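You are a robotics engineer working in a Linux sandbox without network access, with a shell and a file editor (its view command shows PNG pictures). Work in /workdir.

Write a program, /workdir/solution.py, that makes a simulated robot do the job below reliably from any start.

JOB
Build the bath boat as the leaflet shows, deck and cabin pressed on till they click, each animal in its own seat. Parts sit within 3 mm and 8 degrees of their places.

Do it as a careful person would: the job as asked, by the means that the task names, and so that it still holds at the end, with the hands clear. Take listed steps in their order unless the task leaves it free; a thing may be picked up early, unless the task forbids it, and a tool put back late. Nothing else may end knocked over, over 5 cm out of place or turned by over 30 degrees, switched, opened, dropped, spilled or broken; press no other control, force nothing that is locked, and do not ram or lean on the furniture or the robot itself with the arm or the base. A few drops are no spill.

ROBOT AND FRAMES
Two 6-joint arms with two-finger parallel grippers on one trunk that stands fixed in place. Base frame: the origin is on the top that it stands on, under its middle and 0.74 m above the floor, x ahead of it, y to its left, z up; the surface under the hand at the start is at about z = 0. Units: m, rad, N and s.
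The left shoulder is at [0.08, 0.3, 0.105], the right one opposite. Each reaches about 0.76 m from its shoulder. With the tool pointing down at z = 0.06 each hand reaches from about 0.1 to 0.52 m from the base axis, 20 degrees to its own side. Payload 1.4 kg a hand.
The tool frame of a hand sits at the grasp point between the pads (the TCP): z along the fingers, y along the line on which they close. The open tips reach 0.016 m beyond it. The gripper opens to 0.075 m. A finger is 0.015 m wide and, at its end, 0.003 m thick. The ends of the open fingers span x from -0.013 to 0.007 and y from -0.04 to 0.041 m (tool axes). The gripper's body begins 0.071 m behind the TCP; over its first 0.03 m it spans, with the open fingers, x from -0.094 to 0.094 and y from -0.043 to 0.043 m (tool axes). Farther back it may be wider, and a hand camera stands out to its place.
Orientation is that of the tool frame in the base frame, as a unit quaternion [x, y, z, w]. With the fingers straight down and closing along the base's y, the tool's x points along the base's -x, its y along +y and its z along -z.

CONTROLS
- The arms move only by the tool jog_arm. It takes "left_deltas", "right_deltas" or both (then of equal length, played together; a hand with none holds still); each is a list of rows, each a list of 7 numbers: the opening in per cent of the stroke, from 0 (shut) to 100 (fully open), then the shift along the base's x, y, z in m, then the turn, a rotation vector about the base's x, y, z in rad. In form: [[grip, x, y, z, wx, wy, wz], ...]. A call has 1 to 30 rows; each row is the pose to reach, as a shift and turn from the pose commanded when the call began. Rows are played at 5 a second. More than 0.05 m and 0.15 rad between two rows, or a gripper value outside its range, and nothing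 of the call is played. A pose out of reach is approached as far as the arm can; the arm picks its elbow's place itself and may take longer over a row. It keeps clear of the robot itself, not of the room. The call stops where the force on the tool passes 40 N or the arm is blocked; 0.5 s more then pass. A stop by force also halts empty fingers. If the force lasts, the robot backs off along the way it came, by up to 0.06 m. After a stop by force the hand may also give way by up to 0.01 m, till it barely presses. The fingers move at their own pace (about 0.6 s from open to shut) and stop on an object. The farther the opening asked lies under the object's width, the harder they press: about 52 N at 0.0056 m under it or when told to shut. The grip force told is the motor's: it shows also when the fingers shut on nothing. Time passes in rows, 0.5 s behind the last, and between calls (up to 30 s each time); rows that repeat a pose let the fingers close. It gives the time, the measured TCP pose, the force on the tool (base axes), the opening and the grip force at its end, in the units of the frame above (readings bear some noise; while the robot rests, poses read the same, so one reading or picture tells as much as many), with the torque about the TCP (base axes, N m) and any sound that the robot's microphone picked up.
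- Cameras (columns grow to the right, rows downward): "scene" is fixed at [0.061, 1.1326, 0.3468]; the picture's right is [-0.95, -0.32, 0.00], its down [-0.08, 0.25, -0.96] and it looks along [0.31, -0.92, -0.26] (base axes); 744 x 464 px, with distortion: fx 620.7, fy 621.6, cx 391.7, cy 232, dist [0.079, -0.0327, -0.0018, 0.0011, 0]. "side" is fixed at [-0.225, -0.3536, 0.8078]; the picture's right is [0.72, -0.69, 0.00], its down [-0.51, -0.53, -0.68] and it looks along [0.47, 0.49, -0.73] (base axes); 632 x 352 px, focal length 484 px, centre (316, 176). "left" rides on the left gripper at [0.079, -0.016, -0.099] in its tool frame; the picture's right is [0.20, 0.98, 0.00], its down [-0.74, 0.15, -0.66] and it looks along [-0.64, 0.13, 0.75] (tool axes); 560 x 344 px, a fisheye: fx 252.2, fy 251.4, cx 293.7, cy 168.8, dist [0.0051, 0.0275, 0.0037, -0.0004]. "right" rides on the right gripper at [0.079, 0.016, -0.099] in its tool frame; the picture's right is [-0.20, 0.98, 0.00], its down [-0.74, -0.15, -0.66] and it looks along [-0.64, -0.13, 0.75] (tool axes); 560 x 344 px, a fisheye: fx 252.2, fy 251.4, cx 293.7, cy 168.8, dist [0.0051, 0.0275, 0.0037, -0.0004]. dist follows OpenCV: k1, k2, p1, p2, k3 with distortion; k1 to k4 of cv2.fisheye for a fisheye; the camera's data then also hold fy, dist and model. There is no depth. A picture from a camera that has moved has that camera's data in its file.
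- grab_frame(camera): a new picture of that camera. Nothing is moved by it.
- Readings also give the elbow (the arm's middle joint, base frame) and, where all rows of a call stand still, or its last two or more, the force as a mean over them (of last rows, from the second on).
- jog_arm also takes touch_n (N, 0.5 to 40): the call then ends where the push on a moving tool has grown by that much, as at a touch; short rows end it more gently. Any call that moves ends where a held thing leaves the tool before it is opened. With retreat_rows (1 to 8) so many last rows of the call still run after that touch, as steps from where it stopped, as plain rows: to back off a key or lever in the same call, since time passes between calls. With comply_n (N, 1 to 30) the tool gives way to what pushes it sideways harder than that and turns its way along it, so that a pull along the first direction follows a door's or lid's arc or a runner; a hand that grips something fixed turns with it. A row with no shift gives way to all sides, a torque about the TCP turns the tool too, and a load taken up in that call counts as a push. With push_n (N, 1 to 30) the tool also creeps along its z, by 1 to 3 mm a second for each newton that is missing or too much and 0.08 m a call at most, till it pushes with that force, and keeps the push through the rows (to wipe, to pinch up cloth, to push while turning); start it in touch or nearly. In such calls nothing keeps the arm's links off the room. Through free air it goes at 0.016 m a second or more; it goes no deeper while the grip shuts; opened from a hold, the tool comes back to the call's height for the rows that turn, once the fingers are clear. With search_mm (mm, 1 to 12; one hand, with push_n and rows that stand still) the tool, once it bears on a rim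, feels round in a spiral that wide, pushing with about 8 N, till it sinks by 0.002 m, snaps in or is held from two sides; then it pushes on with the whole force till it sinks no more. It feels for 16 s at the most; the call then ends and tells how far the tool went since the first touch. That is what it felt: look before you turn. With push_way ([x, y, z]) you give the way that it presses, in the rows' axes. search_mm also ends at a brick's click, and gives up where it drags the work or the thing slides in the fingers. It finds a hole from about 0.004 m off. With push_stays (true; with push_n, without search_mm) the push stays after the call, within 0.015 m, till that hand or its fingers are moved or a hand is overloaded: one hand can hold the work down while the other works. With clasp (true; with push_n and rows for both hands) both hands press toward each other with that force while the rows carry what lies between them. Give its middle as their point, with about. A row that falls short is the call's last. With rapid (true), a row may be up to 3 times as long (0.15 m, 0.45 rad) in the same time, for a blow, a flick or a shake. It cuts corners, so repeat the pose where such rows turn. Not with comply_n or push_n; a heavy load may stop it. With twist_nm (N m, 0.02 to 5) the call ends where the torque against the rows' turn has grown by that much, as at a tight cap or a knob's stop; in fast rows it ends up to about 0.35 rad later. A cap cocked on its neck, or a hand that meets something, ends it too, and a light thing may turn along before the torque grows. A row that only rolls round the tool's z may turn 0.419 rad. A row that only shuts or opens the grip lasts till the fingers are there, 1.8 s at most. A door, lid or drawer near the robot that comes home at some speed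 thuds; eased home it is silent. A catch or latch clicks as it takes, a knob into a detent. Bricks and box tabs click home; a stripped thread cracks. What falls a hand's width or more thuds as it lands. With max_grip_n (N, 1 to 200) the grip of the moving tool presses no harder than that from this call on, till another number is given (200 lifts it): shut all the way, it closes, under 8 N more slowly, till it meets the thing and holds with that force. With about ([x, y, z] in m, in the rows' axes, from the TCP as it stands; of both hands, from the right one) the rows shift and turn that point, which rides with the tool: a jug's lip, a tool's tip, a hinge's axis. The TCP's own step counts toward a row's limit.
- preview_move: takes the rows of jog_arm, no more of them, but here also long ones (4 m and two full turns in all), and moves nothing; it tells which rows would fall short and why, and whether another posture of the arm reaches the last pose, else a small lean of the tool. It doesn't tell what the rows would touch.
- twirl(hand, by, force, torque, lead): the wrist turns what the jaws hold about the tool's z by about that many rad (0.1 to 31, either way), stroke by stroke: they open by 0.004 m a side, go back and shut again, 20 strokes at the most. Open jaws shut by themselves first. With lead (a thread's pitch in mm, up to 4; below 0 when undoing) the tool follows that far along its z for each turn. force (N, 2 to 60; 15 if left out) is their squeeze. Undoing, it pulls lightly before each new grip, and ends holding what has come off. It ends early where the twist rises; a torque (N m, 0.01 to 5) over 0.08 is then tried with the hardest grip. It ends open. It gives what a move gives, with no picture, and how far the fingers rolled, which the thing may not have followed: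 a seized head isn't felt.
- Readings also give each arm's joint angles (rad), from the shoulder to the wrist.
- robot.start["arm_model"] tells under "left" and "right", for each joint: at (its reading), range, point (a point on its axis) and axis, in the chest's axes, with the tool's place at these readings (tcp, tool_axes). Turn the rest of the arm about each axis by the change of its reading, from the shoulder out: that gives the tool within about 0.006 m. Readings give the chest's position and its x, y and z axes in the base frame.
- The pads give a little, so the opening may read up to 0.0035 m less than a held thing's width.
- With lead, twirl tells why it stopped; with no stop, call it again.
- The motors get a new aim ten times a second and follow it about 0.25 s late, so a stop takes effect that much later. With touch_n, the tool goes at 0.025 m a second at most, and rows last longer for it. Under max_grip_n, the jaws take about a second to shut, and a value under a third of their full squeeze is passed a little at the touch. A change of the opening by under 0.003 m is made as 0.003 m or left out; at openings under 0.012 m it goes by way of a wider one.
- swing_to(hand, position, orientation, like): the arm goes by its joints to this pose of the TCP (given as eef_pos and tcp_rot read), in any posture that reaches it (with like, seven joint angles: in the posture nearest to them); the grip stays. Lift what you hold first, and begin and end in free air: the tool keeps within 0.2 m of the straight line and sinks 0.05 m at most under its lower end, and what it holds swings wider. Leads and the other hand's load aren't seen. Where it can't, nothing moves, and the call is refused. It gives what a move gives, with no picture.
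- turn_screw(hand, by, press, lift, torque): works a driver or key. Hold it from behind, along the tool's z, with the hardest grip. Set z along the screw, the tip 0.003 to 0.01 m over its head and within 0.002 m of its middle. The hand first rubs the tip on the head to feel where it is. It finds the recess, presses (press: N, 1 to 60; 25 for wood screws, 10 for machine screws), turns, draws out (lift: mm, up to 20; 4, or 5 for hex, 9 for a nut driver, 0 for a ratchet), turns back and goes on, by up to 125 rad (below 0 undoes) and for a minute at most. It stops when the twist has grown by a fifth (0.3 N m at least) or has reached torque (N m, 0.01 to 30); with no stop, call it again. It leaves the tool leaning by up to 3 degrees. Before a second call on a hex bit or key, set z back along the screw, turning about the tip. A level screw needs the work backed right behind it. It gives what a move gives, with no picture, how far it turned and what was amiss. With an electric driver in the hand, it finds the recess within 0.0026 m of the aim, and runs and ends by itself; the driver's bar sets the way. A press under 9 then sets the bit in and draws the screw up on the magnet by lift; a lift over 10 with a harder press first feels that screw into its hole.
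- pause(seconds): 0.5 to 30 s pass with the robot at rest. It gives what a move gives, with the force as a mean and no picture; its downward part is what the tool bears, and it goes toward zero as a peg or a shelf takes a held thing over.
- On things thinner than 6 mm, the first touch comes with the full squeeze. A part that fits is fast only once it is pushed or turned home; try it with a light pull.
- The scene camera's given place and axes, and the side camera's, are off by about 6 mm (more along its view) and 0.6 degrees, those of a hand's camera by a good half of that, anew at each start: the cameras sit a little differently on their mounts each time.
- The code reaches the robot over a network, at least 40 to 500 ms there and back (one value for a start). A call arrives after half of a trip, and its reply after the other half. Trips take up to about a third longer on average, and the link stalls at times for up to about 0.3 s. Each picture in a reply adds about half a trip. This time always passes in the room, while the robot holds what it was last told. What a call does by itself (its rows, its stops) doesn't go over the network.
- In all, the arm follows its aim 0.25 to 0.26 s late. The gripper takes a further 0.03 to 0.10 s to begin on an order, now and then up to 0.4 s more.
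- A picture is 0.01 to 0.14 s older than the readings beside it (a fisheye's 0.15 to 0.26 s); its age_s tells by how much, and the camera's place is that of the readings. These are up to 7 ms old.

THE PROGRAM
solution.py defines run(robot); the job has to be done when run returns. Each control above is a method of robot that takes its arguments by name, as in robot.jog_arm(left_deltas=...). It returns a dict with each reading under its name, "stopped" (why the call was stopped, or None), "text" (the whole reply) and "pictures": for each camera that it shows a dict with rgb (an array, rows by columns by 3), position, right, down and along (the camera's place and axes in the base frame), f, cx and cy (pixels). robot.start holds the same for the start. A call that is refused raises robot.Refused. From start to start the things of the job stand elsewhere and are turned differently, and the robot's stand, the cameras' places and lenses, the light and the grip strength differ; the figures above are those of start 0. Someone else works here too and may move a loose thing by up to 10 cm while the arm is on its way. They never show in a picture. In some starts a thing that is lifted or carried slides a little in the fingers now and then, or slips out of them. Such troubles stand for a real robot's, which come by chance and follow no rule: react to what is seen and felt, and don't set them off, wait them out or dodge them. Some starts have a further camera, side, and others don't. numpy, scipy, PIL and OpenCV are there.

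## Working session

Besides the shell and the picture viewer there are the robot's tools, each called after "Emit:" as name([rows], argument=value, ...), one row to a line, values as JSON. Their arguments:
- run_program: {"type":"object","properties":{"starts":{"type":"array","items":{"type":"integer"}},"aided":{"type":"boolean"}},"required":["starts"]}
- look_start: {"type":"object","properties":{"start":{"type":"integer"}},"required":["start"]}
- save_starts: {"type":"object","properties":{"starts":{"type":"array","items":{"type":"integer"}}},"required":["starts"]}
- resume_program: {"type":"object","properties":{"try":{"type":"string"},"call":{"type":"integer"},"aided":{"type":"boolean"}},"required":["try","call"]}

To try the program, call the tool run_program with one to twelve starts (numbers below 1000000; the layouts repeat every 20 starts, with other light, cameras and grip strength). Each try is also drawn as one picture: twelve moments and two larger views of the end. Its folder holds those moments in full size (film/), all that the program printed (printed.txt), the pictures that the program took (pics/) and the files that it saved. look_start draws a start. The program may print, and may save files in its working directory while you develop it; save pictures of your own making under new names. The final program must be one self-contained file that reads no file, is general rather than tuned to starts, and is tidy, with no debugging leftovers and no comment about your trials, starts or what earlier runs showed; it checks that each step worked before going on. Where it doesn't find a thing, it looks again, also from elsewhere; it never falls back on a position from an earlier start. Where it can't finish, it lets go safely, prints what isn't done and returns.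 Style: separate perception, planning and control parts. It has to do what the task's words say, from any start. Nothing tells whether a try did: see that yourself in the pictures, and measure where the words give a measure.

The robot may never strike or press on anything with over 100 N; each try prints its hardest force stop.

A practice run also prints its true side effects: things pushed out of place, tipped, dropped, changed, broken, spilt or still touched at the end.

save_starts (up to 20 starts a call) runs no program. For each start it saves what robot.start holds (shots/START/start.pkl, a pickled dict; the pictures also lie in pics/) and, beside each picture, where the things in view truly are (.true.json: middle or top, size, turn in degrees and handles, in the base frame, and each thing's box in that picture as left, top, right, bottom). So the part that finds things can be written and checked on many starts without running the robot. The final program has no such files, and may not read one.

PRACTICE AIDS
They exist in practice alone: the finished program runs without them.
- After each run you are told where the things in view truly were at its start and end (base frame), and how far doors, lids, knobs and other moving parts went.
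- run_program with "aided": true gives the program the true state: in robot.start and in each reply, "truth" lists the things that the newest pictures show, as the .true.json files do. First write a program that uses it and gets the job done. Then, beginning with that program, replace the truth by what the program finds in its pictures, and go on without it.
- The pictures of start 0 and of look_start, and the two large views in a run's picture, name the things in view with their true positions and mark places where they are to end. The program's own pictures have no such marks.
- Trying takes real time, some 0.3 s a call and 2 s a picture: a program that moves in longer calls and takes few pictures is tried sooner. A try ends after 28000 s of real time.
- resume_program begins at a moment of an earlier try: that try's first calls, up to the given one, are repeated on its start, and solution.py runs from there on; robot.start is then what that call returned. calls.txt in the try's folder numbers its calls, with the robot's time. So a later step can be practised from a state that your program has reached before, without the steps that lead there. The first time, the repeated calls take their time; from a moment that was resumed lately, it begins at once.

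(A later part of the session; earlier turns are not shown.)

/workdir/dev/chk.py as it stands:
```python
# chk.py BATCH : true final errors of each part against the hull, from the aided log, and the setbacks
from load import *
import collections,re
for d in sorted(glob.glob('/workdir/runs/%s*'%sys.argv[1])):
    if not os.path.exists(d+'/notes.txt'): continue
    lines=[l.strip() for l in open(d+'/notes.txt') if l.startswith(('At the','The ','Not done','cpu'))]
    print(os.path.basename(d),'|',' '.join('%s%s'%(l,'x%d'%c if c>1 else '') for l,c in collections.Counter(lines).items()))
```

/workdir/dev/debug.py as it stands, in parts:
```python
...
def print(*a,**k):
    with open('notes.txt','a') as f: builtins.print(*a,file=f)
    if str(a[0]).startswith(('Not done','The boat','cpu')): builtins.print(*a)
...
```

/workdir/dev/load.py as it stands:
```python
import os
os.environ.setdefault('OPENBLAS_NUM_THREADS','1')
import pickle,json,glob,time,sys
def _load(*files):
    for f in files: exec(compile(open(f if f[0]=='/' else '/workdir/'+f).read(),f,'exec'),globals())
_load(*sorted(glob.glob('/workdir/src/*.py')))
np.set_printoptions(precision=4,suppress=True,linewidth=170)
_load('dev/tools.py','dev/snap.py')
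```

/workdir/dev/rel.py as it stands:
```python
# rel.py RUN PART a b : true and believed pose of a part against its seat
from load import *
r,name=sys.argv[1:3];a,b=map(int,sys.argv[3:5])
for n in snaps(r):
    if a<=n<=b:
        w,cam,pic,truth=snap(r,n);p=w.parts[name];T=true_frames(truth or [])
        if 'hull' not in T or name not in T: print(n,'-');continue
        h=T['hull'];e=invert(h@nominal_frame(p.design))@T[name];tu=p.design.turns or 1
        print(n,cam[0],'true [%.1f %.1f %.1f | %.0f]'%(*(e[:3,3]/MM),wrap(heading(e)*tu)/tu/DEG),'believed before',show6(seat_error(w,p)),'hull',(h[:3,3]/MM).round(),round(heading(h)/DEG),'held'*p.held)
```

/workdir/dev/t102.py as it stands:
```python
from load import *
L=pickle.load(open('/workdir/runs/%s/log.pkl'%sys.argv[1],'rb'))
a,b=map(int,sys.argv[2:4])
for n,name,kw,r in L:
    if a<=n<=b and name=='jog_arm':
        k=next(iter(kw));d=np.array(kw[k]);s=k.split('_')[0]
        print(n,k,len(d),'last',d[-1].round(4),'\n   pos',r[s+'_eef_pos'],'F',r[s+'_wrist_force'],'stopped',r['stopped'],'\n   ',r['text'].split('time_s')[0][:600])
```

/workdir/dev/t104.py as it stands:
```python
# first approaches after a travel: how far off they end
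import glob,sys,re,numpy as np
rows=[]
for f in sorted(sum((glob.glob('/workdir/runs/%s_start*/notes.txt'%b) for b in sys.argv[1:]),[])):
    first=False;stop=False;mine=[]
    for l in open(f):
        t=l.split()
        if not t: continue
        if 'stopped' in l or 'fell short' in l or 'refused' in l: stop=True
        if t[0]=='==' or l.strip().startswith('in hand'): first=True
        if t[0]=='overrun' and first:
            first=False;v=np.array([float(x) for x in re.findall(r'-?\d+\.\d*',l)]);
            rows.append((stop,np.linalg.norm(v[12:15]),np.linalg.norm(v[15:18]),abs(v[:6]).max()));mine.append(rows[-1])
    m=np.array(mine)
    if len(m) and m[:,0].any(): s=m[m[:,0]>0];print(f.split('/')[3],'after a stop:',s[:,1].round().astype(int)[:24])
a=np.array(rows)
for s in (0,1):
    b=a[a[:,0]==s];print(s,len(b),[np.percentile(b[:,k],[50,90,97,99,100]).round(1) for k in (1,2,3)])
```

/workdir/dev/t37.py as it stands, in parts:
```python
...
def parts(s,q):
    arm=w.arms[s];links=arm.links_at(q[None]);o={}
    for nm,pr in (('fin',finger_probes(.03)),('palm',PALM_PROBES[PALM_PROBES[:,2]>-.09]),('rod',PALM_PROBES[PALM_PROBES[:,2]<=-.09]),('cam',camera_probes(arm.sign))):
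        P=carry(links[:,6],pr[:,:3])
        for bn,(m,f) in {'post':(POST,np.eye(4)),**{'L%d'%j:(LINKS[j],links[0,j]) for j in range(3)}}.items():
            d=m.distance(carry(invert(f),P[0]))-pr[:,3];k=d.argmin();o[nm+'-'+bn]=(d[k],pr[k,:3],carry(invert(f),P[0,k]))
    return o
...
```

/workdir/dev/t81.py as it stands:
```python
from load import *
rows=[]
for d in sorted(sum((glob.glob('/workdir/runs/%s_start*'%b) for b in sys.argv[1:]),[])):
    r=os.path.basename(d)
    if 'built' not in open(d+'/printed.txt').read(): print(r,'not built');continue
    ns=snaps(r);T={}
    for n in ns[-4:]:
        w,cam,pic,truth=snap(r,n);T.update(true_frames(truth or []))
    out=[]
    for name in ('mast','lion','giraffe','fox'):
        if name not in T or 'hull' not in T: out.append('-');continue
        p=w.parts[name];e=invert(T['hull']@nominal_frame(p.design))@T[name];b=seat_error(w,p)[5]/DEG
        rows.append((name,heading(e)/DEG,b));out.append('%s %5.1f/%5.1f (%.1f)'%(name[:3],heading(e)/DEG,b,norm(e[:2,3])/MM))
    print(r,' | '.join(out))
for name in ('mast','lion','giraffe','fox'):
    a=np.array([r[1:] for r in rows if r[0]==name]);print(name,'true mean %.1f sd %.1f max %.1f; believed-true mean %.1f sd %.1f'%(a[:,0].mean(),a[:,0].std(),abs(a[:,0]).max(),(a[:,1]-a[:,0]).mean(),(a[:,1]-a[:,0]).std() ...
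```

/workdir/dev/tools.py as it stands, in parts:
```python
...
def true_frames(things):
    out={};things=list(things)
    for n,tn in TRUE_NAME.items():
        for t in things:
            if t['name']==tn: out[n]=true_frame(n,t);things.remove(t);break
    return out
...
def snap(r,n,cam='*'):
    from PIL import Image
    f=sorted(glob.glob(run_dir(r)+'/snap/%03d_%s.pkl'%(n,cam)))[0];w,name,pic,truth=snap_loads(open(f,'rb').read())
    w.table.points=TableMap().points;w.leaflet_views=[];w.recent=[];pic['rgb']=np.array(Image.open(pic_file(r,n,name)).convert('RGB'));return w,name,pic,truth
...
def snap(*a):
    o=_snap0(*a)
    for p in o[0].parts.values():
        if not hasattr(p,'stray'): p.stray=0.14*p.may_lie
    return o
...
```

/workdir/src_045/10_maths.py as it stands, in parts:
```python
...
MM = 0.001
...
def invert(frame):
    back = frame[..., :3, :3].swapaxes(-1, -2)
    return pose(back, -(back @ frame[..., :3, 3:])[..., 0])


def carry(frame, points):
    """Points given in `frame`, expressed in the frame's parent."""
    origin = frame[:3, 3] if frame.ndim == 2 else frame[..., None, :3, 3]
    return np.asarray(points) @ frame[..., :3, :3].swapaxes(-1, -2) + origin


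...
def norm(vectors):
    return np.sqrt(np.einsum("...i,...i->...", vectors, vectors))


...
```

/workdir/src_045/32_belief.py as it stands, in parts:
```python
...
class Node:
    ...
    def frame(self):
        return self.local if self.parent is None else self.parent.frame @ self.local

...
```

```bash
cd /workdir/dev; python3 chk.py 047; python3 t104.py 047; python3 t81.py 047; grep -n -B22 -A30 "was stopped" ../runs/047_start263/notes.txt | cut -c1-170; python3 rel.py 047_start283 lifebuoy 300 500 | tail -22
```

```text
047_start243 | At the deck: a pose is out of reach. At the lion: the fingers missed the lion.x6 At the lion: the fingers don't get to the lion.x2 At the lion: the left arm fell short.x4 At the lion: the left arm finds no way. The boat is built. cpu 225 calls 620 rss 502
047_start246 | The boat is built. cpu 167 calls 493 rss 374
047_start247 | The boat is built. cpu 183 calls 533 rss 410
047_start263 | At the deck: the left arm was stopped. At the lion: the right arm fell short.x4 At the lion: the fingers missed the lion.x11 At the lion: the left arm finds no way.x5 At the lion: the left arm fell short. The boat is built. cpu 331 calls 714 rss 448
047_start283 | At the deck: a pose is out of reach. At the lion: the right arm fell short. At the lion: the fingers missed the lion.x2 The boat is built. cpu 214 calls 497 rss 372
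047_start243 after a stop: [ 3  7 10  6  2  8  6  5  1  2  3  1  2  1]
047_start263 after a stop: [12  2  3  2  1  3  2  1  1  2  3  2  1  1  1  1  1  1  2  1  1  1  2  2]
047_start283 after a stop: [2 4 3 4 2 2 1 1 1 1]
0 120 [array([1.6, 2.8, 4.9, 5.7, 8.4]), array([0.4, 0.7, 1.1, 1.2, 1.4]), array([ 8. , 17. , 20.4, 22.6, 23. ])]
1 64 [array([ 1.7,  5. ,  8.5, 11. , 12.4]), array([0.4, 0.7, 1. , 1.5, 2.3]), array([ 8.5, 15.7, 24. , 24. , 24. ])]
047_start243 mas  -0.0/ -0.2 (1.5) | lio  -1.0/ -0.6 (1.5) | gir  -0.0/  0.9 (1.0) | fox   2.0/  1.6 (1.1)
047_start246 mas   0.0/  0.3 (1.4) | lio   2.0/  2.1 (1.0) | gir   0.0/ -1.3 (1.1) | fox  -2.0/ -1.5 (1.4)
047_start247 mas   0.0/ -1.2 (0.9) | lio   0.0/ -0.2 (2.4) | gir  -1.0/ -1.6 (2.3) | fox   0.0/  0.7 (2.8)
047_start263 mas  -0.0/  0.5 (1.0) | lio  -0.0/ -0.4 (2.3) | gir  -0.0/ -1.1 (1.1) | fox   3.0/  2.5 (0.6)
047_start283 mas  -0.0/ -1.0 (0.0) | lio  -0.0/  0.0 (2.3) | gir  -0.0/ -1.9 (1.1) | fox   2.0/  2.1 (1.6)
mast true mean 0.0 sd 0.0 max 0.0; believed-true mean -0.3 sd 0.7
lion true mean 0.2 sd 1.0 max 2.0; believed-true mean 0.0 sd 0.3
giraffe true mean -0.2 sd 0.4 max 1.0; believed-true mean -0.8 sd 0.9
fox true mean 1.0 sd 1.8 max 3.0; believed-true mean 0.1 sd 0.5
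90-    hover [-1.3 0.3 3.7 | 0.1 0.1 -0.1] [0.3 0.4 0.3 | 0.5 0.5 0.3]
91-    overrun [ 2.  2. -7.  6.  3.  2.] [ 1.  1.  1. -1.  1.  1.] [0.3 -0.2 0.7 | 0.2 0.1 0.0]
92-    #91 l t238 0.2s fits:dec4,hul3,whe4,roo5,lif5
93-    hover [-0.2 0.3 3.8 | -0.0 0.0 0.0] [0.3 0.3 0.2 | 0.5 0.5 0.3]
94-    #94 l t244 0.3s fits:dec4,hul3,whe4,roo5
95-    enter [-0.6 0.8 -3.6 | 0.2 -0.0 -0.1] 1.59
96-    home [-0.4 0.8 0.1 | 0.1 -0.1 -0.1] 3.35 
97-    #99 l t251 0.2s fits:dec4,hul3,whe4,roo5,lif4
98-    seated True [0.1 0.8 0.9 | 0.2 -0.3 0.1]
99-    == deck deck l w52 tilt30 r0.56 c3.4
100-    #102 l t262 0.2s fits:dec5,fun6,lea4
101-    overrun [ 0.  1. 15. -9.  9.  2.] [ 1.  1.  1. -1.  1.  1.] [-1.0 1.4 -5.0 | 0.5 0.4 0.3]
102-    #104 l t266 0.2s fits:dec5,fun7,lea5
103-    pick error [5.4 0.2 24.0 | 0.3 0.8 0.0]
104-    overrun [  1.  20. -58.  22.   4.  -5.] [ 1.  1. -1. -1.  1.  1.] [5.1 -0.1 6.0 | 0.3 -1.1 -0.2]
105-    recovered deck [4.5 -0.5 1.1 | -0.1 0.2 -0.1]
106-    #106 l t270 0.3s fits:dec5,lea4
107-    pick error [2.6 0.7 4.2 | 0.8 0.5 0.7]
108-    overrun [ -1. -14.  -6.  -3.   2.  -2.] [ 1.  1. -1. -1.  1.  1.] [2.8 0.9 9.6 | 0.1 -1.3 -0.0]
109-    recovered deck [3.9 0.3 1.4 | -0.1 0.1 0.0]
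110-    #108 l t274 0.3s fits:dec5,lea4
111-    pick error [2.9 0.0 7.9 | 0.9 0.8 0.6]
112:At the deck: the left arm was stopped.
113-    mishap 
114-    == deck deck l w52 tilt40 r0.57 c5.4
115-    #115 l t291 0.3s fits: DENIED deck
116-    overrun [  1. -17.  -0. -24.  13.   4.] [ 1.  1. -1. -1.  1.  1.] [6.0 1.5 10.8 | 0.6 -2.2 0.5]
117-    recovered deck [-10.8 0.4 -2.3 | -0.0 0.3 -0.6]
118-    #117 l t295 0.4s fits:dec4
119-    pick error [16.2 13.7 32.1 | 2.3 1.3 0.6]
120-    overrun [-0. -3.  4. -5. -4.  0.] [ 1.  1. -1. -1.  1.  1.] [0.0 -0.6 0.6 | -0.2 -0.2 -0.1]
121-    #119 l t299 0.2s fits:dec4
122-    pick error [0.3 0.5 0.5 | 0.0 0.1 0.1]
123-    width 0.0508 0.0516
124-    #122 l t304 0.3s fits:dec4,lea3
125-    in hand [0.1 0.2 0.6 | 0.0 0.1 -0.1]
126-    #124 l t308 0.9s fits:dec4,hul3,whe4,bal3,gir4,lea3
127-    overrun [ -6.  -4.  -2.   2. -10.  -3.] [ 1.  1.  1. -1.  1.  1.] [0.4 0.5 2.0 | -0.4 -0.2 -0.1]
128-    #126 l t313 0.3s fits:dec4,hul3,whe4,bal3,gir4
129-    overrun [  1.  -1.   6. -11.   2.   1.] [ 1.  1.  1. -1.  1.  1.] [0.7 -0.2 -0.6 | -0.0 -0.3 0.1]
130-    #128 l t317 0.4s fits:dec4,hul3,whe5,gir4,lea5
131-    hover [-0.3 0.2 1.8 | 0.2 0.4 0.0] [0.3 0.2 0.2 | 0.1 0.2 0.2]
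132-    #131 l t323 0.5s fits:hul4,whe5,dec4,gir4,fun3,fun6,lea5
133-    enter [0.2 0.0 -3.1 | -0.4 0.0 0.2] 3.02
134-    home [0.2 2.0 1.6 | 0.1 -0.0 0.1] 3.85 
135-    press 8 [0.7 1.3 -0.3 | -0.1 -0.2 0.3] [-1.53, 1.3, 9.18] [-0.2, -0.02, -0.02] 
136-    press 13 [0.9 -0.7 -1.6 | -0.5 -0.6 0.6] [-0.12, 0.62, 14.66] [-0.2, 0.07, -0.01] 
137-    press 18 [2.2 -2.1 -3.4 | -0.8 -0.8 0.6] [-0.27, 0.36, 18.11] [-0.3, 0.1, -0.03] 
138-    press 23 [4.8 -4.3 -9.9 | -1.6 -1.3 0.5] [1.48, 0.26, 20.74] [-0.26, 0.02, -0.09] snap
139-    #140 l t336 0.8s fits:dec4,hul5,whe5,gir5,fun5,lif5,fun5,lea5
140-    seated True [0.9 -0.7 0.8 | 0.1 0.0 0.4]
141-    == hood hood l w52 tilt0 r0.37 c0.2
142-    #144 l t348 0.7s fits:hoo6,lio7,gir6,fun6,fun6,lea4
438 l true [-0.2 0.7 0.7 | 60] believed before [-0.2 0.6 0.2 | -0.5 -0.1 0.0] hull [393. 159.   0.] -135 
440 l true [-0.2 0.7 0.7 | 60] believed before [-0.2 0.6 0.3 | -0.5 -0.2 0.0] hull [393. 159.   0.] -135 
442 l true [-0.2 0.7 0.7 | 60] believed before [-0.2 0.6 0.3 | -0.4 -0.2 0.0] hull [393. 159.   0.] -135 
444 l true [-0.2 0.7 0.7 | 60] believed before [-0.2 0.6 0.3 | -0.4 -0.3 0.0] hull [393. 159.   0.] -135 
446 l true [-0.2 0.7 0.7 | 60] believed before [-0.2 0.5 0.3 | -0.4 -0.3 0.0] hull [393. 159.   0.] -135 
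449 l true [-0.2 0.7 0.7 | 60] believed before [-0.2 0.5 0.4 | -0.3 -0.4 0.0] hull [393. 159.   0.] -135 
454 l true [-0.2 0.7 0.7 | 60] believed before [-0.2 0.5 0.4 | -0.3 -0.4 0.0] hull [393. 159.   0.] -135 
457 l true [-0.2 0.7 0.7 | 60] believed before [-0.2 0.5 0.4 | -0.3 -0.5 0.0] hull [393. 159.   0.] -135 
460 l true [-0.2 0.7 0.7 | 60] believed before [-0.2 0.5 0.4 | -0.3 -0.4 0.0] hull [393. 159.   0.] -135 
462 l true [-0.2 0.7 0.7 | 60] believed before [-0.1 0.5 0.3 | -0.3 -0.4 0.0] hull [393. 159.   0.] -135 
464 l true [-0.2 0.7 0.7 | 60] believed before [-0.1 0.5 0.4 | -0.3 -0.4 0.0] hull [393. 159.   0.] -135 
467 l true [-0.2 0.7 0.7 | 60] believed before [-0.1 0.5 0.3 | -0.4 -0.3 0.0] hull [393. 159.   0.] -135 
469 l true [-0.2 0.7 0.7 | 60] believed before [-0.1 0.5 0.3 | -0.4 -0.3 0.0] hull [393. 159.   0.] -135 
471 l true [-0.2 0.7 0.7 | 60] believed before [-0.1 0.5 0.3 | -0.4 -0.3 0.0] hull [393. 159.   0.] -135 
473 l true [-0.2 0.7 0.7 | 60] believed before [-0.2 0.5 0.3 | -0.4 -0.3 0.0] hull [393. 159.   0.] -135 
475 l true [-0.2 0.7 0.7 | 60] believed before [-0.2 0.5 0.3 | -0.4 -0.3 0.0] hull [393. 159.   0.] -135 
478 l true [-0.2 0.7 0.7 | 60] believed before [-0.2 0.5 0.3 | -0.4 -0.3 0.0] hull [393. 159.   0.] -135 
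484 l true [-0.2 0.7 0.7 | 60] believed before [-0.2 0.5 0.3 | -0.4 -0.3 0.0] hull [393. 159.   0.] -135 
487 l true [-0.2 0.7 0.7 | 60] believed before [-0.2 0.5 0.3 | -0.4 -0.3 0.0] hull [393. 159.   0.] -135 
489 l true [-0.2 0.7 0.7 | 60] believed before [-0.2 0.5 0.3 | -0.4 -0.3 0.0] hull [393. 159.   0.] -135 
491 l true [-0.2 0.7 0.7 | 60] believed before [-0.1 0.5 0.4 | -0.5 -0.0 0.0] hull [393. 159.   0.] -135 
493 l true [-0.2 0.7 0.7 | 60] believed before [0.3 0.8 -0.0 | -0.5 -0.4 0.0] hull [393. 159.   0.] -135 
```

```bash
cd /workdir/dev; python3 t102.py 047_start263 101 110; python3 - <<'EOF'
from load import *
for n in (102,104,106,108,115,117,119):
    w,cam,pic,truth=snap('047_start263',n);T=true_frames(truth)
    a=w.arms['left'];print(n,a.joints.round(3),'tool',(a.frame[:3,3]/MM).round(),'deck true',(T['deck'][:3,3]/MM).round(1) if 'deck' in T else None,'believed',(w.parts['deck'].frame[:3,3]/MM).round(1), 'tool in deck',(carry(invert(w.parts['deck'].frame),a.frame[:3,3])/MM).round(1),(w.parts['deck'].frame[:3,:3].T@a.frame[:3,:3]).round(2).T.tolist())
EOF
python3 see.py 047_start263 deck 104 106 108 119 s1.2 z560 c2; grep -n "SAFE_LOW\|SAFE_HIGH" ../src/*.py | head; cat ../src/42_grasps.py
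```

```text
101 left_deltas 18 last [83.4667  0.1515  0.0239 -0.0292  0.1772 -0.5492 -1.5253] 
   pos [0.6207, 0.2544, 0.0716] F [-7.8, -0.6, -1.2] stopped None 
    
103 left_deltas 11 last [83.4667  0.0027 -0.0122 -0.0192 -0.0012  0.0221  0.0024] 
   pos [0.6291, 0.2469, 0.0558] F [-7.8, 0.7, -1.0] stopped None 
    
105 left_deltas 13 last [83.4667  0.0155 -0.0117 -0.0119 -0.0109 -0.0282 -0.0029] 
   pos [0.6456, 0.2349, 0.0441] F [-8.2, 0.0, -1.7] stopped None 
    
107 left_deltas 15 last [83.4667  0.0058 -0.0006  0.0054 -0.0036 -0.0133 -0.0011] 
   pos [0.6475, 0.2355, 0.0487] F [-8.5, 0.4, -0.9] stopped None 
    
109 left_deltas 15 last [83.4667  0.0024  0.     -0.0054 -0.0009  0.0132 -0.0002] 
   pos [0.633, 0.2449, 0.0569] F [-4.9, 1.1, 0.0] stopped stopped in row 7 (left hand): the force on the tool passed its limit at 40 N (the readings are from after the stop); the commanded pose is now the measured one 
    
110 left_deltas 2 last [83.4667  0.0033  0.0003  0.0024  0.0009 -0.0175  0.0031] 
   pos [0.6345, 0.2449, 0.0474] F [8.1, 0.3, -0.1] stopped None 
    
102 [ 0.035  0.937  0.717  1.009  1.253 -0.663] tool [623. 262.  63.] deck true [613. 209.   0.] believed [618.1 216.   -0. ] tool in deck [-36.8 -28.4  63.2] [[0.01, -0.88, -0.48], [-1.0, -0.01, 0.01], [-0.01, 0.48, -0.88]]
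104 [ 0.044  0.981  0.702  0.974  1.241 -0.661] tool [630. 258.  46.] deck true [613. 209.   0.] believed [618.1 215.9   0. ] tool in deck [-38.6 -21.1  46.3] [[0.0, -0.87, -0.49], [-1.0, -0.01, 0.0], [-0.0, 0.49, -0.87]]
106 [ 0.062  1.07   0.588  0.969  1.241 -0.649] tool [646. 247.  34.] deck true [613. 209.   0.] believed [618.2 215.8   0. ] tool in deck [-41.8  -1.6  33.6] [[-0.01, -0.86, -0.51], [-1.0, 0.0, 0.02], [-0.01, 0.51, -0.86]]
108 [ 0.06   1.089  0.534  1.     1.237 -0.648] tool [648. 247.  37.] deck true [613. 209.   0.] believed [622.7 215.3   0. ] tool in deck [-41.   -4.4  37.4] [[-0.01, -0.86, -0.51], [-1.0, -0.0, 0.02], [-0.01, 0.51, -0.86]]
115 [-0.024  0.801  1.062  0.658  1.114 -0.66 ] tool [633. 272.  51.] deck true [614. 209.   0.] believed [626.5 215.7   0. ] tool in deck [-44.1 -34.9  50.7] [[0.0, -0.77, -0.63], [-1.0, -0.02, 0.01], [-0.02, 0.63, -0.77]]
117 [-0.004  0.797  1.048  0.632  1.11  -0.649] tool [640. 263.  60.] deck true [614. 209.   0.] believed [626.5 215.7   0. ] tool in deck [-43.5 -23.4  60.2] [[-0.02, -0.75, -0.66], [-1.0, -0.01, 0.03], [-0.03, 0.66, -0.75]]
119 [ 0.02   0.846  1.089  0.578  1.101 -0.639] tool [639. 248.  27.] deck true [614. 209.   0.] believed [616.6 216.    0. ] tool in deck [-37.8  -7.1  27.4] [[-0.0, -0.76, -0.65], [-1.0, 0.0, -0.0], [0.0, 0.65, -0.76]]
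104 [618.2 215.8 0.0 | 0.1 0.0 -134.6] sup 0.53 fill 0.98 shown 0.96 size 26229 sur 9.0
    recovered deck [4.5 -0.5 1.1 | -0.1 0.2 -0.1]
106 [622.7 215.3 0.0 | 0.1 0.0 -134.7] sup 0.52 fill 0.95 shown 0.98 size 35174 sur 7.7
    recovered deck [3.9 0.3 1.4 | -0.1 0.1 0.0]
108 [626.5 215.7 0.0 | 0.1 0.0 -134.7] sup 0.51 fill 0.95 shown 0.98 size 33787 sur 12.8
119 [616.6 216.0 0.0 | 0.1 0.0 -135.4] sup 0.45 fill 0.90 shown 0.96 size 27558 sur 0.6
../src/24_robot.py:10:SAFE_LOW = np.array([-2.5, -1.0, 0.55, -1.43, 0.4, -1.95])
../src/24_robot.py:11:SAFE_HIGH = np.array([2.5, 1.95, 2.85, 1.47, 2.75, 1.95])
../src/40_room.py:180:    return np.clip(start + share * (goal - start) + size * (raised + drawn_in + turned), SAFE_LOW, SAFE_HIGH)
../src/44_hops.py:35:    room = np.minimum(joints - SAFE_LOW, SAFE_HIGH - joints)
# ======================================================================================
# Planning: grasps
# ======================================================================================


@dataclasses.dataclass
class Pinch:
    """Two opposite faces of a part that the pads can hold. Lengths are in mm."""

    at: tuple  # the point between the pads
    width: float
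    ways: tuple  # the headings (degrees) of the line along which the fingers may close
    depths: tuple  # how far the fingertips may go past that point, the best first
    cost: float = 0.0
    seats: bool = True  # whether it is fit to put the part into its seat


ACROSS, ALONG, ANY_WAY = (90, 270), (0, 180), tuple(range(0, 360, 15))
ANIMAL_PINCHES = [Pinch((0, 0, 15), 23.6, ANY_WAY, (5, 2)), Pinch((0, 0, 35.7), 24.1, ANY_WAY, (7, 3), 1.5)]
FUNNEL_PINCHES = [Pinch((0, 0, 29), 18.5, ANY_WAY, (10, 5, 2)), Pinch((0, 0, 16), 17.5, ANY_WAY, (5,), 0.3)]
PINCHES = {
    "hull": [Pinch((9.1, 0, 8), 24.5, ACROSS, (2.5,)), Pinch((9.1, 0, 8), 50, ALONG, (2.5,), 0.3)],
    "ballast": [Pinch((0, 0, 11), 17, ACROSS, (3, 1), 0.1), Pinch((0, 0, 11), 43.2, ALONG, (3, 1), 0.4)]
    + [Pinch((s * 16, 0, 11), 17, ACROSS, (3, 1), 1.5, False) for s in BOTH],
    "wheel": [Pinch((0, 0, 38.5), 42, ACROSS, (5, 3))]
    + [Pinch((0, s * 31, 22.5), 11.8, ALONG, (6,), 1.0) for s in BOTH],
    "deck": [Pinch((-22, 0, 15), 39.4, (90,), (4, 3)), Pinch((-22, 0, 15), 39.4, (270,), (4, 3), 1.5),
             Pinch((-38.2, 0, 15), 51.6, ALONG, (4, 3), 0.4)]
    + [Pinch((x, y, 13), 30.6, ANY_WAY, (2.5,), 1.2 + x / 50, False) for x, y in SEATS.values()],
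    "hood": [Pinch((0, y, 9), 51.8, ALONG, (6, 3), abs(y) / 30) for y in (0, -20, 20, -35, 35)],
    "cabin": [Pinch((0, 0, 24), 47.8, ACROSS, (8, 3)), Pinch((0, 0, 24), 59.8, ALONG, (8, 3), 0.2)],
    "roof": [Pinch((x, 0, 8.7), 53.6, ACROSS, (5,), abs(x) / 20) for x in (0, -20, 20)]
    + [Pinch((0, y, 8.7), 67.8, ALONG, (5,), 0.6 + abs(y) / 20) for y in (0, -15, 15)]
    + [Pinch((s * 22.1, 0, 18), 9.6, ANY_WAY, (5, 2), 1.5) for s in BOTH],
    "aft funnel": FUNNEL_PINCHES,
    "fore funnel": FUNNEL_PINCHES,
    "mast": [Pinch((0, 0, 8), 17.6, ANY_WAY, (4,)), Pinch((0, 0, 43), 6.8, ANY_WAY, (6,), 0.2),
             Pinch((0, 0, 32), 6.8, ANY_WAY, (6, 0), 0.2)],
    "lifebuoy": [Pinch((0, 0, 5), 31.6, ANY_WAY, (3, 1.5, 0))],
    "lion": ANIMAL_PINCHES + [Pinch((-2, 0, 35.7), 35, ACROSS, (6, 3), 2.0, False)],
    "giraffe": ANIMAL_PINCHES[:1] + [Pinch((0, 0, 57.6), 24.1, ANY_WAY, (7, 3), 1.5),
                                     Pinch((0, 0, 38), 13, ANY_WAY, (5,), 2.0, False)],
    "fox": ANIMAL_PINCHES,
}
SLEWS = {"mast": (-14, 0, 14)}  # a flag needs room on both sides: a touch would turn its mast
LEANS = [*range(-180, 180, 10), -65, -55, -45, 45, 55]  # degrees about the line of closing
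PICK_SLACK, RELEASE_SLACK = 0.011, 0.005  # how much wider than a part the fingers open


def in_fingers_way(points, width):
    """Which points, in the tool's frame, the fingers would sweep over as they close to `width`."""
    x, y, z = np.moveaxis(points / MM, -1, 0)
    levels, *columns = np.transpose(FINGER_SECTIONS)
    front, back, inner, outer, _ = (np.interp(z, levels, column) for column in columns)
    aside, margin = np.abs(y) - width / MM / 2, np.clip(0.2 * (levels[-1] - z) - 1, 0, 4)
    return ((z < levels[-1]) & (x > back - margin) & (x < front + margin)
            & (aside > inner + 2) & (aside < outer + PICK_SLACK / MM / 2 + margin))


class Grasps:
    """All the ways to hold a part: tool poses in its frame, with their widths and costs.

    Grasps that the part's symmetry makes alike share a family. A grasp's depth is how far the
    fingers reach past the part's near end.
    """

    def __init__(self, design):
        self.pinches = PINCHES[design.name]
        tools, widths, costs, kinds = [], [], [], []
        for number, pinch in enumerate(self.pinches):
            period = 360 if any(pinch.at[:2]) else 360 // (design.turns or 360)
            for way, lean, depth in itertools.product(pinch.ways, LEANS, pinch.depths):
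                turn = rot_z((way - 90) * DEG) @ rot_y(lean * DEG) @ DOWN
                lowest = min(turn[2, 2] * depth - 6 * abs(turn[2, 0]), -depth)
                at = (pinch.at - UP * (lowest + depth)) * MM
                tools.append(pose(turn, at) @ shift(z=depth * MM - FINGER_TIP))
                widths.append(pinch.width * MM)
                costs.append(pinch.cost + 0.06 * (pinch.depths[0] - depth))
                kinds.append((number, lean, depth, way % period))
        tools, widths = np.array(tools), np.array(widths)
        slews = np.array(SLEWS.get(design.name, [0])) * DEG
        skin = carry(pose(rot_z(slews)), probes_on(design.mesh, 2.5, 0)[:, :3]).reshape(-1, 3)
        fitting = design.mesh.distance(carry(tools, PALM_PROBES[:, :3])).min(1) > 0
        for k in np.flatnonzero(fitting):
            fitting[k] = not in_fingers_way(carry(invert(tools[k]), skin), widths[k]).any()
        self.tools, self.widths, self.costs = tools[fitting], widths[fitting], np.array(costs)[fitting]
        self.kinds = np.array(kinds)[fitting]
        self.families = np.unique(self.kinds, axis=0, return_inverse=True)[1].ravel()
        points = carry(invert(self.tools), load_probes(design.mesh)[:, :3])
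        ahead = (np.abs(points[..., 0] + 0.005) < 0.03) & (np.abs(points[..., 1]) < self.widths[:, None] / 2 + 0.02)
        self.depths = FINGER_TIP - np.where(ahead, points[..., 2], 0.01).min(1)

    def clear_table(self, frame):
        """Which grasps keep the hand above the table while the part has this pose."""
        tools, probes = frame @ self.tools, np.r_[finger_probes(self.widths.min()), PALM_PROBES, camera_probes(0)]
        return np.min(tools[:, 2, :3] @ probes[:, :3].T - probes[:, 3], 1) + tools[:, 2, 3] > TIGHT

    def shared(self, costs):
        """For each grasp, the least cost in its family."""
        least = np.full(self.families.max() + 1, np.inf)
        np.minimum.at(least, self.families, costs)
        return least[self.families]

    def pinch_of(self, index):
        return self.pinches[int(self.kinds[index, 0])]

    def gaps_from(self, tool):
        """How unlike a tool pose each grasp is; a centimetre counts as much as 0.2 rad."""
        return norm(difference(self.tools, tool) * [20, 20, 20, 1, 1, 1])


grasps_of = functools.cache(Grasps)
```

View /workdir/dev/v/a.png

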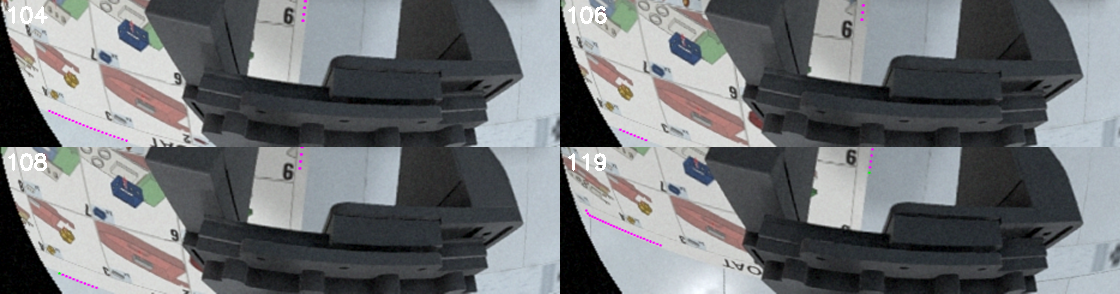

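```bash
cd /workdir/dev; cat > t106.py <<'EOF'
import glob,sys,re,pickle,numpy as np,os
rows=[]
for f in sorted(sum((glob.glob('/workdir/runs/%s_start*/notes.txt'%b) for b in sys.argv[1:]),[])):
    p=f.replace('notes.txt','log.pkl')
    if not os.path.exists(p) or '046_start243' in p: continue
    L={n:(kw,r) for n,name,kw,r in pickle.load(open(p,'rb'))}
    v=None;rec=0
    for l in open(f):
        t=l.split()
        if not t: continue
        if t[0]=='overrun': v=np.array([float(x) for x in re.findall(r'-?\d+\.\d*',l)]);rec=0
        if t[0]=='recovered': rec=1
        if t[0][0]=='#' and v is not None:
            n=int(t[0][1:]);s={'l':'left','r':'right'}.get(t[1])
            if s and n-1 in L and s+'_joint angles' in L[n-1][1]:
                e=L[n-1][1][s+'_joint angles'][3];rows.append((e,np.linalg.norm(v[12:15]),min(abs(v[2]),20),rec))
                if e<0.7: print(f.split('/')[3],n,e,v[:6],v[12:15],rec)
            v=None
    for n,(kw,r) in L.items():
        if r.get('stopped'): s=next(iter(kw)).split('_')[0];print('   STOP',f.split('/')[3],n,r[s+'_joint angles'],r[s+'_eef_pos'],r['stopped'][:70])
a=np.array(rows)
for lo,hi in zip([0,.6,.7,.8,.9,1,1.2,1.6,2,2.4],[.6,.7,.8,.9,1,1.2,1.6,2,2.4,3.2]):
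    b=a[(a[:,0]>=lo)&(a[:,0]<hi)]
    if len(b): print(lo,hi,len(b),b[:,1:].mean(0).round(2))
EOF
python3 t106.py 026 027 028 029 030 031 032 033 035 043 044 045 046 047; sed -n 29,130p ../src/44_hops.py
```

```text
026_start143 84 0.681 [  1.  -2.  20. -15.   7.   1.] [-0.4  0.7 -4.4] 0
026_start143 86 0.616 [-0. -4. -8. -3.  4. -5.] [2.9 0.9 5. ] 0
026_start143 88 0.574 [ -1.   4. -13.  -1.   2.   1.] [2.6 0.9 2.1] 0
027_start149 105 0.648 [ 2. -3.  3. -5.  6. -2.] [0.4 0.3 1.5] 0
030_start163 77 0.684 [  0.   3.  13. -13.   9.   2.] [ 0.5  1.4 -5.1] 0
030_start163 79 0.62 [ -0.   4. -19.   3.   3.  -2.] [3.  0.7 3.7] 0
030_start163 81 0.632 [ -0. -11.  20.  -8.   1.  -2.] [-1.3  0.4  0.3] 0
   STOP 030_start177 102 [0.956, -0.435, 0.0, 2.389, 1.26, 1.524, 0.38] [0.098, -0.2043, 0.0725] stopped in row 9 (right hand): the force on the tool passed its limit 
   STOP 030_start177 142 [0.351, 0.658, 0.0, 1.363, 0.965, 1.388, 0.232] [0.4429, 0.117, 0.0219] stopped in row 8 (left hand): the force on the tool passed its limit a
032_start163 76 0.693 [ -1.   4.   8. -12.   7.   3.] [ 1.   1.8 -4.3] 0
032_start163 78 0.651 [ -1. -12.   6.  -5.   2.  -1.] [0.9 1.  4.7] 1
032_start163 80 0.66 [ -2. -17.  20.  -5.  -1.  -4.] [-1.5  1.4  3.4] 0
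032_start163 82 0.599 [  2.   8. -17.  -2.  -0.   1.] [ 3.2 -1.3  1.4] 0
   STOP 032_start163 85 [0.061, 1.075, 0.0, 0.499, 0.97, 1.234, -0.641] [0.66, 0.2329, 0.0718] stopped in row 6 (left hand): the force on the tool passed its limit a
   STOP 032_start179 112 [-0.136, 0.6, 0.0, 1.306, 1.182, 1.566, -1.77] [0.4916, 0.4021, 0.0589] stopped in row 8 (left hand): the held thing left the tool; the comman
043_start229 127 0.689 [ -0.   8. -18.  10.  -0.  -1.] [1.  0.2 0.6] 0
044_start232 246 0.682 [  2.  14. -20.   5.  11.  -1.] [ 1.5  1.4 -1.3] 0
045_start10003 68 0.698 [ -2.  -7.  13. -10.   4.   2.] [0.1 1.5 0.1] 0
045_start10003 70 0.66 [ -3.  -8.  13. -13.  -0.  -1.] [1.3 1.4 1.3] 0
   STOP 046_start242 24 [0.565, 0.522, 0.0, 1.347, 1.22, 1.564, 0.66] [0.3671, 0.0718, 0.0776] stopped in row 7 (left hand): the held thing left the tool; the comman
   STOP 046_start245 98 [-0.005, 0.668, 0.0, 1.054, 1.031, 1.454, -0.374] [0.5479, 0.2991, 0.0955] stopped in row 4 (left hand): the held thing left the tool; the comman
047_start243 85 0.695 [ 1. -3. 10. -5.  6.  1.] [-0.7  0.3 -1.4] 0
047_start243 87 0.627 [  1.   5. -17.   4.   3.   2.] [ 2.1 -0.1  2.2] 0
047_start263 106 0.588 [  1.  20. -58.  22.   4.  -5.] [ 5.1 -0.1  6. ] 1
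047_start263 108 0.534 [ -1. -14.  -6.  -3.   2.  -2.] [2.8 0.9 9.6] 1
   STOP 047_start263 109 [0.044, 1.075, 0.0, 0.51, 1.091, 1.232, -0.663] [0.633, 0.2449, 0.0569] stopped in row 7 (left hand): the force on the tool passed its limit a
047_start283 98 0.654 [ 2. 16. -3.  7.  6. -2.] [-2.   0.1 -8.2] 1
047_start283 100 0.635 [ -1. -10.  -9.   7.  -2.  -1.] [0.8 0.5 7.7] 0
047_start283 102 0.597 [ -2.   4. -17.  -8.  -0.  -5.] [5.1 0.8 3.7] 0
047_start283 104 0.604 [ -1. -13.  23.  -2.  -2.   2.] [-3.   0.4  0.2] 0
0 0.6 5 [ 6.29 14.6   0.4 ]
0.6 0.7 18 [ 3.8  13.33  0.11]
0.7 0.8 39 [2.74 9.74 0.05]
0.8 0.9 139 [2.38 8.08 0.01]
0.9 1 269 [2.13 6.7  0.01]
1 1.2 695 [1.81 5.66 0.03]
1.2 1.6 1506 [1.51 4.43 0.01]
1.6 2 1980 [1.44 3.4  0.01]
2 2.4 984 [1.48 2.82 0.01]
2.4 3.2 159 [1.65 3.08 0.01]
def backed(tools, distance):
    return pose(tools[..., :3, :3], tools[..., :3, 3] - tools[..., :3, 2] * np.asarray(distance)[..., None])


def strain(joints, balks=()):
    """How awkward postures are, the more so near one that an arm balked at; infinite out of bounds."""
    room = np.minimum(joints - SAFE_LOW, SAFE_HIGH - joints)
    cost = np.sum(np.maximum(1 - room / [0.3, 0.3, 0.35, 0.1, 0.4, 0.3], 0) ** 2, -1)
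    cost += 0.05 * joints[..., 5] ** 2 + 0.3 * (joints[..., 4] - np.pi / 2) ** 2
    cost += sum(4 * np.exp(-(norm((joints - balk) * JOINT_PACE) / 0.08) ** 2) for balk in balks)
    return np.where(np.all(room > 0, -1), cost, np.inf)


class Station:
    """A place where a part is picked up or put down, and what each grasp would cost there.

    It may also be a stack of places at which the part lies in the same way.
    """

    def __init__(self, world, part, frame, lift=LIFT, slack=PICK_SLACK, care=1.0):
        self.world, self.part, self.frame = world, part, frame
        self.lift, self.slack, self.care = lift, slack, care
        self.grasps = grasps_of(part.design)
        self.usable = self.grasps.clear_table(frame.reshape(-1, 4, 4)[0])
        self.gone, self.added = world.group(part), []  # things to think away, and bodies to think there

    def postures(self, arm, chosen):
        """The joints at the grasp, at the lift and at the standoff."""
        tools = self.frame[..., None, :, :] @ self.grasps.tools[chosen]
        standoffs = self.grasps.depths[chosen] + 2 * STANDOFF
        return arm.joints_for(np.array([tools, raised(tools, self.lift), backed(tools, standoffs)]))

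    def reach_costs(self, arm, chosen):
        upward = (self.frame[..., None, 2:3, :3] @ self.grasps.tools[chosen, :3, 2:3])[..., 0, 0]
        costs = strain(self.postures(arm, chosen), arm.balks).max(0) + 2.5 * self.care * (1 + upward)
        return np.where(self.usable[chosen], costs, np.inf)

    def bare_costs(self):
        """The cost of every grasp for the better arm, were nothing in the way."""
        return np.min([self.reach_costs(arm, slice(None)) for arm in self.world.arms.values()], 0)

    def costs(self, arm, chosen=None):
        """The cost of every grasp, or of the chosen ones, with all that stands around."""
        costs = np.full(len(self.grasps.tools), np.inf)
        chosen = np.flatnonzero(self.usable) if chosen is None else chosen
        costs[chosen] = self.reach_costs(arm, chosen)
        for width in np.unique(self.grasps.widths[np.isfinite(costs)]):
            same = np.flatnonzero(np.isfinite(costs) & (self.grasps.widths == width))
            shut, wide = (self._room(arm, min(width + slack, STROKE)) for slack in (-1 * MM, self.slack))
            grasp, lift, standoff = self.postures(arm, same)
            gaps = np.ones(len(same))
            for room, postures in ((wide, grasp), (shut, grasp), (wide, standoff), (shut, lift)):
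                left = gaps > TIGHT
                gaps[left] = np.minimum(gaps[left], room.clearance(postures[left]))
            costs[same] += np.where(gaps > TIGHT, 0.75 * (AMPLE / np.clip(gaps, TIGHT, AMPLE) - 1) ** 1.5, np.inf)
        return costs

    def least_cost(self):
        return min(np.min(self.costs(arm) + self.grasps.costs) for arm in self.world.arms.values())

    def _room(self, arm, width):
        room = Room(self.world, arm, width, without=[*self.gone, *self.world.arms.values()])
        room.bodies += self.added
        return room


def seat_station(world, part):
    station = Station(world, part, seat_of(world, part), part.design.entry * MM + 2 * LIFT, RELEASE_SLACK,
                      care=6.0 if part.design.clicks else 2.0)
    station.usable &= [station.grasps.pinch_of(k).seats for k in range(len(station.usable))]
    return station


@dataclasses.dataclass
class Hop:
    """One pick and place. The two grasps differ by a turn of the part that changes nothing."""

    part: Thing
    arm: ArmModel
    pick: int
    place: int
    site: np.ndarray  # where the part is put on the table, or None for its seat
    cost: float


def cheapest(hops):
    possible = [hop for hop in hops if hop is not None and np.isfinite(hop.cost)]
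    return min(possible, key=lambda hop: hop.cost, default=None)


def best_hop(part, arm, pick_costs, place_costs, site=None):
    grasps = grasps_of(part.design)
    totals = pick_costs + grasps.shared(place_costs) + grasps.costs
    pick = np.argmin(totals)
    place = np.argmin(np.where(grasps.families == grasps.families[pick], place_costs, np.inf))
    return Hop(part, arm, pick, place, site, totals[pick])


def free_sites(world, part, rest, spacing=0.025):
    """Poses on the table, lying as in `rest`, that leave room around a part, and how cramped each is."""
    x, y = np.meshgrid(np.arange(-0.1, 0.7, spacing), np.arange(-0.7, 0.7, spacing))
    spots = np.c_[x.ravel(), y.ravel(), np.zeros(x.size)]
```

```bash
cd /workdir/dev; grep -h -B1 "^ *width .* 0.035$" ../runs/*/notes.txt | grep -v "^--" | paste - - | awk '{print $3,$4,$5,$11}' | tr '\n' ';'; echo; grep -c "^ *width .* 0.035$" ../runs/*/notes.txt | grep -v ":0"; grep -n "def lion_mesh" -B14 -A10 ../src/22_shapes.py; grep -n "^ *==\|^At the\|^The \|width" ../runs/047_start263/notes.txt | sed -n '/lion/,$p' | cut -c1-100 | head -70
```

```text
[1.3 0.2 0.3 0.0308;[1.1 1.2 0.6 0.0304;[0.7 1.0 0.2 0.0304;[1.1 0.7 0.9 0.0304;[0.6 0.5 0.9 0.0307;[1.1 0.7 1.0 0.0303;[0.7 0.1 0.9 0.0303;[0.9 0.1 0.3 0.0306;[1.5 0.5 0.6 0.0306;[1.5 0.6 1.2 0.0306;[0.8 0.1 1.1 0.0305;[0.9 0.6 2.5 0.0304;[0.2 2.1 1.4 0.0305;[1.1 2.4 0.9 0.0305;[0.2 1.8 0.5 0.0305;[1.2 3.5 0.4 0.0304;[0.1 0.8 0.2 0.0305;[0.3 0.3 1.0 0.0305;[0.9 0.3 0.3 0.0305;[1.0 0.4 1.6 0.0305;[0.7 0.2 3.0 0.0305;[1.5 1.8 1.3 0.0305;[0.2 1.5 0.8 0.0308;[1.8 1.3 0.3 0.0304;[1.8 0.9 0.1 0.0304;[1.5 0.9 1.0 0.0304;[1.3 0.5 0.2 0.0304;[0.5 0.3 0.0 0.0304;[0.6 2.0 0.1 0.0304;[0.7 1.8 0.2 0.0304;[1.3 1.7 1.0 0.0304;[0.3 1.2 0.2 0.0304;[1.1 1.5 0.1 0.0304;[1.8 2.2 0.4 0.0304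;[1.0 1.7 0.3 0.0307;[0.9 0.4 1.0 0.0303;[0.3 1.3 1.2 0.0303;[0.7 1.5 0.3 0.0307;
../runs/022_start63/notes.txt:1
../runs/026_start143/notes.txt:4
../runs/030_start163/notes.txt:3
../runs/032_start163/notes.txt:1
../runs/045_start10003/notes.txt:1
../runs/046_start243/notes.txt:6
../runs/047_start243/notes.txt:7
../runs/047_start263/notes.txt:12
../runs/047_start283/notes.txt:3
72-                 upended(prism([(0, 46.9), (0, 64.9), (-24.8, 55.8)], -0.7, 0.7, PURPLE))])
73-
74-
75-def lifebuoy_mesh():
76-    stripes = np.where(np.arange(24) // 3 % 2, WHITE, ORANGE)
77-    return Mesh([placed(torus(10.8, 5, stripes), np.eye(3), (0, 0, 5))])
78-
79-
80-def animal(paint, neck, head, eye):
81-    return [lathe([(11.8, 0), (11.8, 19.5)] + neck, paint, sides=24),
82-            ball((0, 0, head), 12.05, paint)] + [ball(np.multiply(eye, (1, s, 1)), 1.4, BLACK, 6)
83-                                                 for s in BOTH]
84-
85-
86:def lion_mesh():
87-    return Mesh(animal(OCHRE, [(7.75, 26.5)], 35.7, (10.5, 4.9, 39.6))
88-                + [ball((10, 0, 32.7), (3.5, 5, 3.8), WHITE, 10), ball((13.2, 0, 34.8), 1.7, BLACK, 6),
89-                   placed(torus(12.5, 5, BROWN, 16, 8), rot_y(np.pi / 2), (-2, 0, 35.7))])
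90-
91-
92-def fox_mesh():
93-    return Mesh(animal(ORANGE, [(7.75, 26.5)], 35.7, (10.5, 4.9, 39.6))
94-                + [rod((8, 0, 33.3), (17.9, 0, 32.9), (6.9, 1.2), WHITE, 10),
95-                   ball((18.4, 0, 32.9), 1.6, BLACK, 6), ball((10, 0, 13.2), (2.2, 5.5, 4), WHITE, 10)]
96-                + [rod((0, s * 6.9, 44.8), (0, s * 8.9, 54.6), (3, 0.3), ORANGE) for s in BOTH])
315:    == lion lion r w24 tilt30 r0.14 c6.6 via(0.27,-0.05)
320:At the lion: the right arm fell short.
322:    == lion lion l w35 tilt40 r0.46 c6.0 via(0.20,0.00)
330:    width 0.0304 0.035
331:At the lion: the fingers missed the lion.
333:    == lion lion r w24 tilt20 r0.15 c6.5 via(0.20,-0.07)
338:At the lion: the right arm fell short.
340:    == lion lion l w35 tilt40 r0.46 c6.7 via(0.20,0.00)
348:    width 0.0304 0.035
349:At the lion: the fingers missed the lion.
351:    == lion lion r w35 tilt0 r0.15 c7.3 via(0.25,-0.05)
356:At the lion: the right arm fell short.
358:    == lion lion l w35 tilt40 r0.46 c7.6 via(0.20,0.00)
366:    width 0.0304 0.035
367:At the lion: the fingers missed the lion.
369:    == lion lion l w35 tilt40 r0.46 c8.2 via(0.22,-0.02)
377:    width 0.0304 0.035
378:At the lion: the fingers missed the lion.
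380:    == lion lion l w35 tilt45 r0.46 c8.7 via(0.22,-0.02)
388:    width 0.0304 0.035
389:At the lion: the fingers missed the lion.
395:    == lion lion l w24 tilt40 r0.47 c10.5 via(0.22,0.35)
396:At the lion: the left arm finds no way.
398:    == lion lion l w24 tilt40 r0.47 c10.5 via(0.22,0.35)
403:At the lion: the left arm fell short.
405:    == lion lion r w24 tilt20 r0.14 c11.9 via(0.20,-0.07)
410:At the lion: the right arm fell short.
412:    == lion lion l w35 tilt45 r0.46 c11.3 via(0.40,0.40)
420:    width 0.0304 0.035
421:At the lion: the fingers missed the lion.
423:    == lion lion l w35 tilt45 r0.46 c11.9 via(0.40,0.40)
431:    width 0.0304 0.035
432:At the lion: the fingers missed the lion.
434:    == lion lion l w35 tilt45 r0.46 c11.2 via(0.40,0.40)
445:    width 0.0304 0.035
446:At the lion: the fingers missed the lion.
448:    == lion lion l w35 tilt45 r0.46 c12.1 via(0.40,0.40)
456:    width 0.0304 0.035
457:At the lion: the fingers missed the lion.
463:    == lion lion l w35 tilt45 r0.47 c13.8 via(0.40,0.40)
471:    width 0.0304 0.035
472:At the lion: the fingers missed the lion.
474:    == lion lion l w24 tilt40 r0.47 c14.6 via(0.22,0.35)
475:At the lion: the left arm finds no way.
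477:    == lion lion l w24 tilt40 r0.47 c15.6 via(0.22,0.35)
478:At the lion: the left arm finds no way.
480:    == lion lion l w24 tilt40 r0.47 c15.9 via(0.22,0.35)
481:At the lion: the left arm finds no way.
483:    == lion lion l w35 tilt45 r0.47 c16.5 via(0.40,0.40)
491:    width 0.0304 0.035
492:At the lion: the fingers missed the lion.
494:    == lion lion l w24 tilt40 r0.48 c16.2 via(0.22,0.35)
495:At the lion: the left arm finds no way.
497:    == lion lion l w35 tilt50 r0.47 c16.4 via(0.25,-0.07)
505:    width 0.0307 0.035
513:    == lion lion l w24 tilt0 r0.42 c3.9
524:    width 0.0224 0.023600000000000003
540:    == giraffe giraffe l w24 tilt20 r0.50 c0.7
551:    width 0.0224 0.023600000000000003
570:    == fox fox l w24 tilt20 r0.16 c2.3
578:    width 0.0208 0.024100000000000003
615:The boat is built.
```

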